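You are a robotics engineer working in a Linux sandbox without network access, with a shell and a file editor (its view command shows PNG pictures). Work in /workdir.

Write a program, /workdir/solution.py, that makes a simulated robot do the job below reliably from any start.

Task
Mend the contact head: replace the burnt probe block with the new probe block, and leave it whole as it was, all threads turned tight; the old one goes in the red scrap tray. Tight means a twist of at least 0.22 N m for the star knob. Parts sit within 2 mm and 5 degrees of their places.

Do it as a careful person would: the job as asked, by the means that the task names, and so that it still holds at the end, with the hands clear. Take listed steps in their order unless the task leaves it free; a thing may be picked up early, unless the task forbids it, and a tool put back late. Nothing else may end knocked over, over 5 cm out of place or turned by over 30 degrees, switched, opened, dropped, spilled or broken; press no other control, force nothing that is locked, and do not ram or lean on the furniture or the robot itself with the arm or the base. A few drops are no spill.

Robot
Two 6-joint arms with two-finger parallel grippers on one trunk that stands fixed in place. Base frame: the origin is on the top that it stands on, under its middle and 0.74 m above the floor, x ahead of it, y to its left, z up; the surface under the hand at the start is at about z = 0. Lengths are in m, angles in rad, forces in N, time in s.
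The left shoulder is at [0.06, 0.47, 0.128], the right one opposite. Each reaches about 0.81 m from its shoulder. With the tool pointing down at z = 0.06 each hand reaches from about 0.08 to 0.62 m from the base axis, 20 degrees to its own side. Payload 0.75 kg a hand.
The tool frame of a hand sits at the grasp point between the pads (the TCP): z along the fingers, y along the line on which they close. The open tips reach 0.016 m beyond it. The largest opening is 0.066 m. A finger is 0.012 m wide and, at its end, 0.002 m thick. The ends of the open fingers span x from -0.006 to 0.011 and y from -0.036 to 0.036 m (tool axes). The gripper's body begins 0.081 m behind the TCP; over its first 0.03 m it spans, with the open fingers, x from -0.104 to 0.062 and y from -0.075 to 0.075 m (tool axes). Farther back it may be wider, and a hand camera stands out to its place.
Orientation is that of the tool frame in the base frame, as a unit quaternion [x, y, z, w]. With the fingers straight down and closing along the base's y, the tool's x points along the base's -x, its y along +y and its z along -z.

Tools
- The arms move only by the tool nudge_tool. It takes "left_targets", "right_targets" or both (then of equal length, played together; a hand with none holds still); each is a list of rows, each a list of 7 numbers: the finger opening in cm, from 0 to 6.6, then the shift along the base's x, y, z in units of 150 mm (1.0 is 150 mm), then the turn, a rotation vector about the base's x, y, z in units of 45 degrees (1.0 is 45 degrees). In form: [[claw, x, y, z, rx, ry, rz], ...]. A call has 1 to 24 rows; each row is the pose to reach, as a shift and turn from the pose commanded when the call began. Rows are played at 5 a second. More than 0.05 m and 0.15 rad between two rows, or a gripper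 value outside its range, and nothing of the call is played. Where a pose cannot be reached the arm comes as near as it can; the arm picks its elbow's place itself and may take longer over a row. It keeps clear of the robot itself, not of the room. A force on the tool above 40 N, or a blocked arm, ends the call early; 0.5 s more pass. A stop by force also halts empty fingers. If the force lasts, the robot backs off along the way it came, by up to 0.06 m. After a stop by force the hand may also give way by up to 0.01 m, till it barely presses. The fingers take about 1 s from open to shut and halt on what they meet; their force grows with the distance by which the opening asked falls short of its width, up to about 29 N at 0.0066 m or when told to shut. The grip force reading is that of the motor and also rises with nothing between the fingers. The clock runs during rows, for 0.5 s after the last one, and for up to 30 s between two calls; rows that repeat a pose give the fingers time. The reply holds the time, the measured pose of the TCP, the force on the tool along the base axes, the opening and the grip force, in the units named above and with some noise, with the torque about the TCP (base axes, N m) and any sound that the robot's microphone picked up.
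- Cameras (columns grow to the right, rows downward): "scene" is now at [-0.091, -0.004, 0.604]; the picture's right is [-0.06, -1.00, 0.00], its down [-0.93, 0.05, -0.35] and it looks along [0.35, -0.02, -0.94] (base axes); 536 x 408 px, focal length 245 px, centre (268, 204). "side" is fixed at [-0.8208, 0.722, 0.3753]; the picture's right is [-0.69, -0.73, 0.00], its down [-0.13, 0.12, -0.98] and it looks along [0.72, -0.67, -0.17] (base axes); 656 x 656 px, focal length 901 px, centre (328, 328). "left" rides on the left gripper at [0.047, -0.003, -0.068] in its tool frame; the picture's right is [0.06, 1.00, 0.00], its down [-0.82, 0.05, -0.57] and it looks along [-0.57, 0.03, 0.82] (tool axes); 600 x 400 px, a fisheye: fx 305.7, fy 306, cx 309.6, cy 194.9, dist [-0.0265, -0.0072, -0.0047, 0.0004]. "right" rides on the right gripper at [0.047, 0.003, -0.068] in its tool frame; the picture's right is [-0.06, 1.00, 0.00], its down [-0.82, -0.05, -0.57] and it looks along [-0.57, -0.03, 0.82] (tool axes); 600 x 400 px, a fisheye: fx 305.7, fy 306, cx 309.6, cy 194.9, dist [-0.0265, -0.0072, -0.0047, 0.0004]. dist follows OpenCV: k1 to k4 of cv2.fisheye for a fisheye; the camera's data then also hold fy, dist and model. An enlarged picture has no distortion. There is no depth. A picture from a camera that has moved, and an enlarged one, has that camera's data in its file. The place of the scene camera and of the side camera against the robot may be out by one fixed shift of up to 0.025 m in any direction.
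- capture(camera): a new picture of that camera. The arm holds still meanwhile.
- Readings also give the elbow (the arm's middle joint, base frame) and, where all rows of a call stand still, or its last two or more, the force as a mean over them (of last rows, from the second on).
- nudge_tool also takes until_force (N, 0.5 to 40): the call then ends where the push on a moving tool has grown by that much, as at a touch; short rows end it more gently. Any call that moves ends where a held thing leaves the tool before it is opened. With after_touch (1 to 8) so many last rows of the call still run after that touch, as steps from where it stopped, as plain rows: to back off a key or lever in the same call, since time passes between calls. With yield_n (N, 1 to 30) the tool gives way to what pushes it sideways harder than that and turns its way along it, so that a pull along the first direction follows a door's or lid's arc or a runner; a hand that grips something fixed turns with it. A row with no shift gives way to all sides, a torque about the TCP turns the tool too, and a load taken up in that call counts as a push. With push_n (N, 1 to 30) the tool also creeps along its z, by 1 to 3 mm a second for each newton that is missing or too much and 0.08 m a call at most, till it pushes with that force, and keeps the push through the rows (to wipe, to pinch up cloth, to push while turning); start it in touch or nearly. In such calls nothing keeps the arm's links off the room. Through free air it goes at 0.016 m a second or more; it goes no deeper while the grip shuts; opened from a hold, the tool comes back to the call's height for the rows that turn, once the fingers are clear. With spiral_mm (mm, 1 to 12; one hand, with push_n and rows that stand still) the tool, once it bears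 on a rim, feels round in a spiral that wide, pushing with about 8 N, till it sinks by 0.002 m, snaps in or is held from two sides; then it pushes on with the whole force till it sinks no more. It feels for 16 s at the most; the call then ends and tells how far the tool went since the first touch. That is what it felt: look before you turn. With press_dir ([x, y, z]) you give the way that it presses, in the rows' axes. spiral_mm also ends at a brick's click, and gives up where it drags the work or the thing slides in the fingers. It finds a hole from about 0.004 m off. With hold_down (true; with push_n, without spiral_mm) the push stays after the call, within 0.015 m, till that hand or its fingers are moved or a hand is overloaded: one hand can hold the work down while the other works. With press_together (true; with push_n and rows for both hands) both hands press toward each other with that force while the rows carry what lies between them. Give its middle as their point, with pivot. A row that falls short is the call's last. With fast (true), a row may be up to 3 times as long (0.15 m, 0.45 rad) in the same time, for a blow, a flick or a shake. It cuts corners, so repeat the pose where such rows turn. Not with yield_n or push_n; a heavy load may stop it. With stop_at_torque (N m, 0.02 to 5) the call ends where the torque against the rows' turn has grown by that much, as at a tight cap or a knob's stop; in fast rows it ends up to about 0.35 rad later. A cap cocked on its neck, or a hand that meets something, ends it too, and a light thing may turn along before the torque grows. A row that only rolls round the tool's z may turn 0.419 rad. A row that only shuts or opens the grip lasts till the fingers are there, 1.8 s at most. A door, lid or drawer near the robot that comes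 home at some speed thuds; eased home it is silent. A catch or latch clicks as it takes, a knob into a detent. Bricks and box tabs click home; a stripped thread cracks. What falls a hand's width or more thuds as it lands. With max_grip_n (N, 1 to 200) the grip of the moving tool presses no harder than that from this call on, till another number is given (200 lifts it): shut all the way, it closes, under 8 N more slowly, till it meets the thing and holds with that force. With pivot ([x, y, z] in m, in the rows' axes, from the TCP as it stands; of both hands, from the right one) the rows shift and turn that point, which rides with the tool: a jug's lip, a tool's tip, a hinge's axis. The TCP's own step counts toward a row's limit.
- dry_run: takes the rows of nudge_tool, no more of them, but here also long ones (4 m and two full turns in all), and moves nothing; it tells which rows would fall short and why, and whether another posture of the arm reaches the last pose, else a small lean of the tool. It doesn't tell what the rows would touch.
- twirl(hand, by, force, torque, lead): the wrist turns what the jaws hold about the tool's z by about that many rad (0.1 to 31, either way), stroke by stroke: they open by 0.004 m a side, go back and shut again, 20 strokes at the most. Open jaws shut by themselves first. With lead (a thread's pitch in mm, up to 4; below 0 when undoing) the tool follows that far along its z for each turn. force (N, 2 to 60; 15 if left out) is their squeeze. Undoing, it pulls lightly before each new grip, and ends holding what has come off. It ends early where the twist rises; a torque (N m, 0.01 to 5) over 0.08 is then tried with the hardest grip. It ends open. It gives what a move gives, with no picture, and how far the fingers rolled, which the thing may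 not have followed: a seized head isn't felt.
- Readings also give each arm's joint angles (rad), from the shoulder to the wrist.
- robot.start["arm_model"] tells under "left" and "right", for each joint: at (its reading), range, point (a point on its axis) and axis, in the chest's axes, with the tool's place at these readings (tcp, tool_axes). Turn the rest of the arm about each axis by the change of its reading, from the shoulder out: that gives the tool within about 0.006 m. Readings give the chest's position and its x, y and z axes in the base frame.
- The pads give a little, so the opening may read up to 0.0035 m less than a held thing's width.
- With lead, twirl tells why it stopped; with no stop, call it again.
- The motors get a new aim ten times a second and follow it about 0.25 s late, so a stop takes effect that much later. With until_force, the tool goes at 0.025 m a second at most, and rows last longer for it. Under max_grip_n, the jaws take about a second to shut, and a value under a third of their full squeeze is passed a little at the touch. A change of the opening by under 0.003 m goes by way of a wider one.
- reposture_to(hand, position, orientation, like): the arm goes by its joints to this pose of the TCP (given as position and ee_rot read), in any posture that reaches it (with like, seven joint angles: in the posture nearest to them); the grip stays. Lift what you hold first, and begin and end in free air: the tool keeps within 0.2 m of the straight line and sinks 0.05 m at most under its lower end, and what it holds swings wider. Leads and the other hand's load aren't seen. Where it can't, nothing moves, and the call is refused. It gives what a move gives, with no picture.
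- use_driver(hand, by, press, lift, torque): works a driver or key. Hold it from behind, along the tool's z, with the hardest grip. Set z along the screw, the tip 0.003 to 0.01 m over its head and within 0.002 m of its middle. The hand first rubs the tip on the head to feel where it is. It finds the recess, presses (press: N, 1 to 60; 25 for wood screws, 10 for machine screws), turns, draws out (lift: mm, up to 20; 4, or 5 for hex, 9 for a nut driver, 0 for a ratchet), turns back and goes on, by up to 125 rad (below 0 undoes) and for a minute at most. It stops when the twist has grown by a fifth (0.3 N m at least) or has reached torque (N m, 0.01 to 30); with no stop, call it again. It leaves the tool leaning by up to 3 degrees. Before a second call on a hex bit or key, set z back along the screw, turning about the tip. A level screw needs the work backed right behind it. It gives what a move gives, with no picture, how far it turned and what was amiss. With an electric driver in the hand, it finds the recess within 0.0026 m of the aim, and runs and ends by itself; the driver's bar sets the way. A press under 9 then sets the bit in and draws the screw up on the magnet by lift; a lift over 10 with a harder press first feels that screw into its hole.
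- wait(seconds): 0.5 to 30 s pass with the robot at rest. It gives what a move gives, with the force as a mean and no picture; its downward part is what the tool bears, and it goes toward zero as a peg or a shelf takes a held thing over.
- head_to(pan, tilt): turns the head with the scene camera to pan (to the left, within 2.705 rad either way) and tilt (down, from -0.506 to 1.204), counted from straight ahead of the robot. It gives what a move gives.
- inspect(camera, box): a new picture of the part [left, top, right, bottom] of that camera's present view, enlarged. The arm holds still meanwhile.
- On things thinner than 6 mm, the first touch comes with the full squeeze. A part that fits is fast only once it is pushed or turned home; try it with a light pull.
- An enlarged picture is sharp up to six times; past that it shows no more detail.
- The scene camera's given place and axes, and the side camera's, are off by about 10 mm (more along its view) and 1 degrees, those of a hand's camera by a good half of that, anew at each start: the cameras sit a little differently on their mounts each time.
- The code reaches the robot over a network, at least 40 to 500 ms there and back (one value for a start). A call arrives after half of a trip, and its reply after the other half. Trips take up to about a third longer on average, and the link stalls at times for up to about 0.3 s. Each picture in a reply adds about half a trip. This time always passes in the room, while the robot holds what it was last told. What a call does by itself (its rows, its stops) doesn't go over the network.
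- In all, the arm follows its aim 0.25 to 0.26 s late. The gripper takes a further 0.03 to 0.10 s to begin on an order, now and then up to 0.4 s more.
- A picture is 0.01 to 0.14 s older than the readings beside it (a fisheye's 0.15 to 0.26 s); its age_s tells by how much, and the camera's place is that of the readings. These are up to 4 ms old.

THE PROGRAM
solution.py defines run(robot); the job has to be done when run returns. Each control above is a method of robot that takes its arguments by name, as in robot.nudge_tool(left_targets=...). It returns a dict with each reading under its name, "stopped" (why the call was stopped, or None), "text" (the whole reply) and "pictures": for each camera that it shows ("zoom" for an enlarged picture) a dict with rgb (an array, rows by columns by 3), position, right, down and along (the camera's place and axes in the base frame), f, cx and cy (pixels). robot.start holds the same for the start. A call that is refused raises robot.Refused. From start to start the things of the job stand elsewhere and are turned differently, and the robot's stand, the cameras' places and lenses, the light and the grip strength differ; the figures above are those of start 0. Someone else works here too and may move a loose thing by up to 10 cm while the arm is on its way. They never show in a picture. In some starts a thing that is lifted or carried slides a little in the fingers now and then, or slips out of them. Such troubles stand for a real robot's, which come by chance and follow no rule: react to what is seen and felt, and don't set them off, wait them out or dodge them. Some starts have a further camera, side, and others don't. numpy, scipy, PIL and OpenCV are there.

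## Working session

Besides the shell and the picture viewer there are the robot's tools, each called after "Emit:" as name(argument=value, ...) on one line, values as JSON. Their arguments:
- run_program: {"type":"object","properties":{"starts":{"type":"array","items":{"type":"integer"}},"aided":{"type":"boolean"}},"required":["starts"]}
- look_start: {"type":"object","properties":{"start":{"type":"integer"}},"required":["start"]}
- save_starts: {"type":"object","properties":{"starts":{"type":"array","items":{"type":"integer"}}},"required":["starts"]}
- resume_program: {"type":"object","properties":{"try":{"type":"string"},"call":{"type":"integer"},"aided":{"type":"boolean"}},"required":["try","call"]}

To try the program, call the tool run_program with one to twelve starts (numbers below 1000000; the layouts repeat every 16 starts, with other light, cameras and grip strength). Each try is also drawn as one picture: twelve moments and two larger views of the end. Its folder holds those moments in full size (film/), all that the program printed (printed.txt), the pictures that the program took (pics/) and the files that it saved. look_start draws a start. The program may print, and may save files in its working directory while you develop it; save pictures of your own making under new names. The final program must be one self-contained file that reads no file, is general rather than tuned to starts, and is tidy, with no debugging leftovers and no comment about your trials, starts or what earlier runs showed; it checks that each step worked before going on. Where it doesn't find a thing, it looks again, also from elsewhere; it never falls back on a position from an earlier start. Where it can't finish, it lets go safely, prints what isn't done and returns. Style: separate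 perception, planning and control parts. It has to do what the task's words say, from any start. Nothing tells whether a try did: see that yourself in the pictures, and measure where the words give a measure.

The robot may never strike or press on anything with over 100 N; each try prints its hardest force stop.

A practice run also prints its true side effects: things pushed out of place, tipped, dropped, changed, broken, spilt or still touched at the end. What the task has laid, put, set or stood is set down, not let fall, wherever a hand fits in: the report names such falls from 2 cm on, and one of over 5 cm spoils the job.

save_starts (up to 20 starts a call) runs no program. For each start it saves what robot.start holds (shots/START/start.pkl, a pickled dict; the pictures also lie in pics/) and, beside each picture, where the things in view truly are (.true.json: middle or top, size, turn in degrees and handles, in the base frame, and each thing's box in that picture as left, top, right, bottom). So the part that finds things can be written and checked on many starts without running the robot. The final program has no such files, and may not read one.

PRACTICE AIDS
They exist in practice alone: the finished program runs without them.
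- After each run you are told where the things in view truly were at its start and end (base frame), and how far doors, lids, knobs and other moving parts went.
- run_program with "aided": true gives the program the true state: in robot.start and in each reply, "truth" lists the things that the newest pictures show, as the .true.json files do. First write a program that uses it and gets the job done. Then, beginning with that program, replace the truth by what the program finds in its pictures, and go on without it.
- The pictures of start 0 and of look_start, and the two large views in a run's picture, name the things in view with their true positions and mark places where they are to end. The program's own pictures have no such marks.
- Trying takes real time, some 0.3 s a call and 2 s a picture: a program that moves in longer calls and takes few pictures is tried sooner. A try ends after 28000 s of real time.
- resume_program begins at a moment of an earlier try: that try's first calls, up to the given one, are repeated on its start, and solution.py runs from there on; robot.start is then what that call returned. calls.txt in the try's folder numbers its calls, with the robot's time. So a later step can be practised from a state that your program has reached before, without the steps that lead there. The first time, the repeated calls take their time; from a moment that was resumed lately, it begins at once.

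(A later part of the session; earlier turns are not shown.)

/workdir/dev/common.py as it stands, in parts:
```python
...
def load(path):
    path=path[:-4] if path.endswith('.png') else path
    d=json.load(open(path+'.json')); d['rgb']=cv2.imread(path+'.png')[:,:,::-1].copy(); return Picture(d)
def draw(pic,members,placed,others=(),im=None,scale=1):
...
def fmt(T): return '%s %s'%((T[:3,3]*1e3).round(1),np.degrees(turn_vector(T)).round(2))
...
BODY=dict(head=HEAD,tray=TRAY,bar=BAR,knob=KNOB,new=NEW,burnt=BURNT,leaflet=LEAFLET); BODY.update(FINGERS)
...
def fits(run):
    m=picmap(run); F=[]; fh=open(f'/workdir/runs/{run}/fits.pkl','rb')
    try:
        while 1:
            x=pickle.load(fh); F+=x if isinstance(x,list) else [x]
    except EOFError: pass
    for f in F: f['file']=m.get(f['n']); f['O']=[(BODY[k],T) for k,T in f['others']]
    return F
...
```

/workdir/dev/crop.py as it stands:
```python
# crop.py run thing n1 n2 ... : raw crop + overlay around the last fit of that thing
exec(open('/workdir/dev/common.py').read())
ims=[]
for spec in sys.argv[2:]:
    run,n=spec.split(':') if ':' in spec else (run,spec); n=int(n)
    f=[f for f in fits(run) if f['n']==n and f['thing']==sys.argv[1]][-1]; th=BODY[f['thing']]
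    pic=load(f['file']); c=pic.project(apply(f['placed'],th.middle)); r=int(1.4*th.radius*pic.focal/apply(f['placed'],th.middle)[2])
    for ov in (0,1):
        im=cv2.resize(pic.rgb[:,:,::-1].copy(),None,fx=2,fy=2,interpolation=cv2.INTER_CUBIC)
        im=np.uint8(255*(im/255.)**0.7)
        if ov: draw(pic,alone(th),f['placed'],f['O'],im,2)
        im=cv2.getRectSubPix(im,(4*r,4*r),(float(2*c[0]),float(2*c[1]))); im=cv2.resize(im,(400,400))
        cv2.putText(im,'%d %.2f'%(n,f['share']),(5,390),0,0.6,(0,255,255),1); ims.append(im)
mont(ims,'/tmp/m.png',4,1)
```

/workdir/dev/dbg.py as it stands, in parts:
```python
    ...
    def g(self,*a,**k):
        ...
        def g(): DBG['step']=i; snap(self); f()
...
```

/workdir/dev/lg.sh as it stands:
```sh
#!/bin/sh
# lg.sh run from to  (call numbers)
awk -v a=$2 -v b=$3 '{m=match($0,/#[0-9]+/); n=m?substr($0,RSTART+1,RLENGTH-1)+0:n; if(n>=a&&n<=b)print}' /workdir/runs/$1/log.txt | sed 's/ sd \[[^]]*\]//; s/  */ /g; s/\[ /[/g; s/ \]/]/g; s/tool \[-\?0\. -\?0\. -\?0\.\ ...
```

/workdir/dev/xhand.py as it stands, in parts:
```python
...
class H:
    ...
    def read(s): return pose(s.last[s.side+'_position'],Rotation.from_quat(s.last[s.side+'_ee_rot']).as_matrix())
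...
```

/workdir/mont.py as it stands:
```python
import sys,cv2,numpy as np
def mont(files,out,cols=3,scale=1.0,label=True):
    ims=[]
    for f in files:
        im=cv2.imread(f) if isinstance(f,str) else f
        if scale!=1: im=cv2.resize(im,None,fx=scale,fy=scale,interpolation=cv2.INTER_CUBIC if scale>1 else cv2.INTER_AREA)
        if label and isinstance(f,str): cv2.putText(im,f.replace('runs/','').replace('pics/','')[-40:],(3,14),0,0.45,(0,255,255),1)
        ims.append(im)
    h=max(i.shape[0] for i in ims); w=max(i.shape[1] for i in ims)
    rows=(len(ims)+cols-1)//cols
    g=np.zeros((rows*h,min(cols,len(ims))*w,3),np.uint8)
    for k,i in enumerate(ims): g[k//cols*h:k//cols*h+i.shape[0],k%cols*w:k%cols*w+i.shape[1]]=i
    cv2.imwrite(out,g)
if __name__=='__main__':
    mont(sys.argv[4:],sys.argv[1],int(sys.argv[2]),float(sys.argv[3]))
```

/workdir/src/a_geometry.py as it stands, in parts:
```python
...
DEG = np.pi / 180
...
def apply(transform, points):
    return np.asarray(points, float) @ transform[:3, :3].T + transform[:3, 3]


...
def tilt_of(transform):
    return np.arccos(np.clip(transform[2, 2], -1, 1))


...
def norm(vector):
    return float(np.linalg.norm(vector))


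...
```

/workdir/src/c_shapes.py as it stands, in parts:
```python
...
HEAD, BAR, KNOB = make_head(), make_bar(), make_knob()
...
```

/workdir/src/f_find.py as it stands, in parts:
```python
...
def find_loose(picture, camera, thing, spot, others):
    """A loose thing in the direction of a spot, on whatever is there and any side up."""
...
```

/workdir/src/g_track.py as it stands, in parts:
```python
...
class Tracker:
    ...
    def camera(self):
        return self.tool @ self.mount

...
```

View /tmp/m.png

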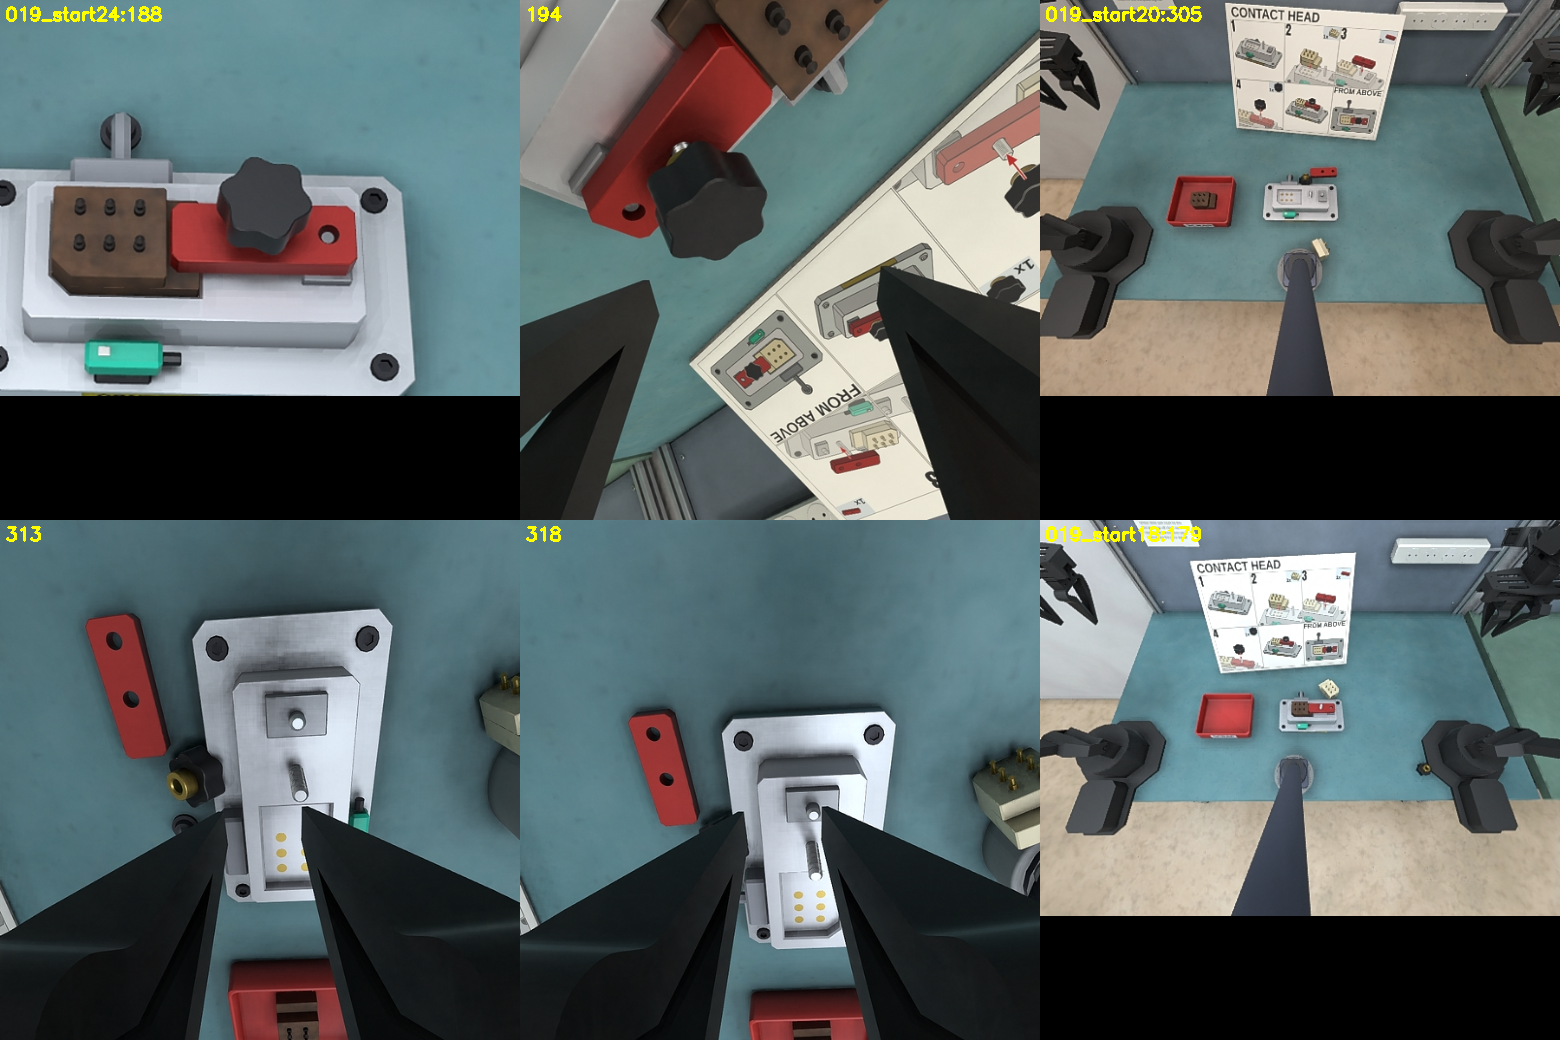

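```bash
cd /workdir; cat > /tmp/t.py <<'EOF'
exec(open('/workdir/dev/common.py').read())
f=[f for f in fits('019_start24') if f['n']==188][0]; pic=load(f['file']); cam=f['camera']; O=f['O']
_r=recognise
ims=[]
def recognise(picture,camera,members,*a):
    t=time.time(); g=_r(picture,camera,members,*a); P=camera@g.placed; print('%.2f %d'%(g.share,g.count),fmt(P),'%.1fs'%(time.time()-t),'z0 %.3f'%a[0][0][2,3]); ims.append(draw(pic,members,g.placed,O,None,2)[100:600,400:900]); return g
find_loose(pic,cam,KNOB,f['spot'],O); mont(ims,'/tmp/m.png',4,0.8)
# all true/false orientation results
for s in (16,17,20,21,22,23,25,26,28):
    for f in fits('019_start%d'%s):
        if f.get('truth') and f['n']>20:
            P=f['camera']@f['placed']; t=f['truth']; mid=apply(P,BODY[f['thing']].middle); e=norm(mid-t['centre'])
            if e<0.03: print(s,f['n'],f['thing'],'%.2f %d'%(f['share'],f['count']),'err %.0f tilt %.0f true %.0f z %.0f'%(e*1e3,tilt_of(P)/DEG,t['tilt'],t['centre'][2]*1e3))
EOF
python3 /tmp/t.py
```

```text
0.61 49 [186.8 -79.   44.8] [  3.56   2.   -12.3 ] 1.5s z0 0.042
0.76 67 [184.  -79.9  51.1] [   0.42   -1.81 -134.39] 1.1s z0 0.042
0.48 45 [177.3 -76.   59.5] [137.95 -17.03  90.91] 4.3s z0 0.058
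0.81 90 [190.5 -82.4  70. ] [-11.84 -53.1  -12.65] 15.4s z0 0.051
16 185 knob 0.91 101 err 7 tilt 1 true 0 z 13
16 276 burnt 0.96 136 err 10 tilt 15 true 15 z 25
16 352 new 0.99 191 err 3 tilt 0 true 0 z 17
16 433 new 0.96 339 err 10 tilt 1 true 0 z 17
16 508 bar 0.98 204 err 10 tilt 4 true 0 z 6
16 534 bar 1.00 206 err 8 tilt 3 true 0 z 6
16 616 bar 1.00 214 err 9 tilt 4 true 0 z 6
17 228 bar 1.00 213 err 5 tilt 1 true 0 z 6
17 490 new 0.99 340 err 8 tilt 0 true 0 z 17
17 609 knob 0.62 96 err 4 tilt 90 true 90 z 16
20 187 knob 0.89 86 err 13 tilt 37 true 141 z 20
20 219 bar 1.00 200 err 5 tilt 0 true 0 z 6
21 188 knob 0.93 150 err 6 tilt 180 true 180 z 13
21 238 bar 0.99 145 err 7 tilt 87 true 90 z 13
21 278 burnt 0.91 197 err 11 tilt 90 true 90 z 24
21 307 new 0.98 318 err 5 tilt 1 true 0 z 17
21 410 bar 1.00 184 err 11 tilt 88 true 90 z 13
21 466 bar 0.94 202 err 5 tilt 1 true 180 z 6
21 574 knob 0.61 93 err 11 tilt 93 true 90 z 16
22 223 bar 0.93 185 err 2 tilt 1 true 180 z 6
22 319 new 1.00 113 err 3 tilt 180 true 180 z 17
22 500 bar 0.92 183 err 2 tilt 0 true 180 z 6
22 589 knob 0.94 135 err 4 tilt 179 true 180 z 13
22 635 knob 0.64 104 err 6 tilt 90 true 90 z 16
22 656 knob 0.72 98 err 5 tilt 91 true 90 z 16
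23 182 knob 0.95 102 err 8 tilt 1 true 0 z 13
23 274 burnt 0.84 155 err 10 tilt 100 true 0 z 51
23 280 burnt 0.95 131 err 7 tilt 2 true 0 z 51
23 363 new 1.00 313 err 12 tilt 1 true 0 z 17
25 182 knob 0.89 136 err 10 tilt 85 true 90 z 16
25 214 bar 1.00 218 err 5 tilt 3 true 0 z 6
25 252 burnt 0.92 168 err 4 tilt 179 true 180 z 17
25 258 burnt 0.98 111 err 1 tilt 179 true 180 z 17
25 396 bar 0.98 207 err 6 tilt 1 true 0 z 6
26 299 burnt 0.96 130 err 9 tilt 2 true 0 z 59
26 364 new 0.95 274 err 18 tilt 1 true 0 z 17
26 396 new 0.99 333 err 9 tilt 1 true 0 z 17
28 185 knob 0.90 95 err 4 tilt 0 true 0 z 13
28 218 bar 1.00 217 err 7 tilt 1 true 0 z 6
28 300 new 0.97 328 err 8 tilt 1 true 0 z 17
28 399 bar 0.98 206 err 7 tilt 9 true 180 z 6
28 401 bar 0.99 207 err 6 tilt 9 true 180 z 6
28 403 bar 0.99 209 err 7 tilt 9 true 180 z 6
28 428 bar 0.98 125 err 4 tilt 8 true 180 z 6
28 497 knob 0.74 50 err 3 tilt 1 true 0 z 13
28 504 knob 0.90 98 err 5 tilt 0 true 0 z 13
```

View /tmp/m.png

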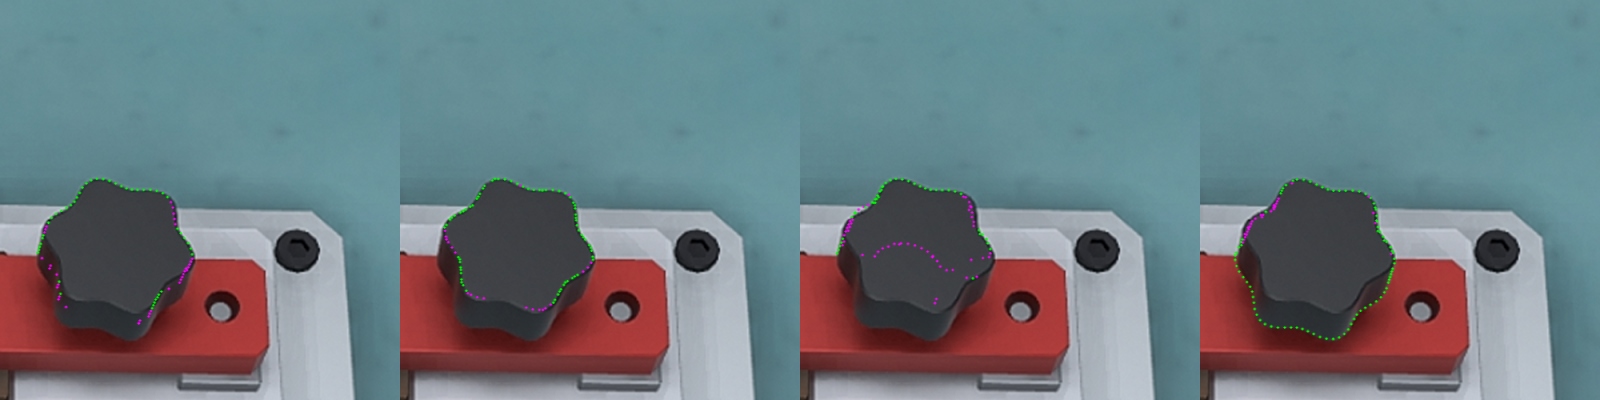

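```bash
cd /workdir; python3 dev/crop.py knob 019_start17:609 019_start21:574 019_start22:635 019_start22:656 019_start20:187 019_start25:182
```

```text
(no output)
```

View /tmp/m.png

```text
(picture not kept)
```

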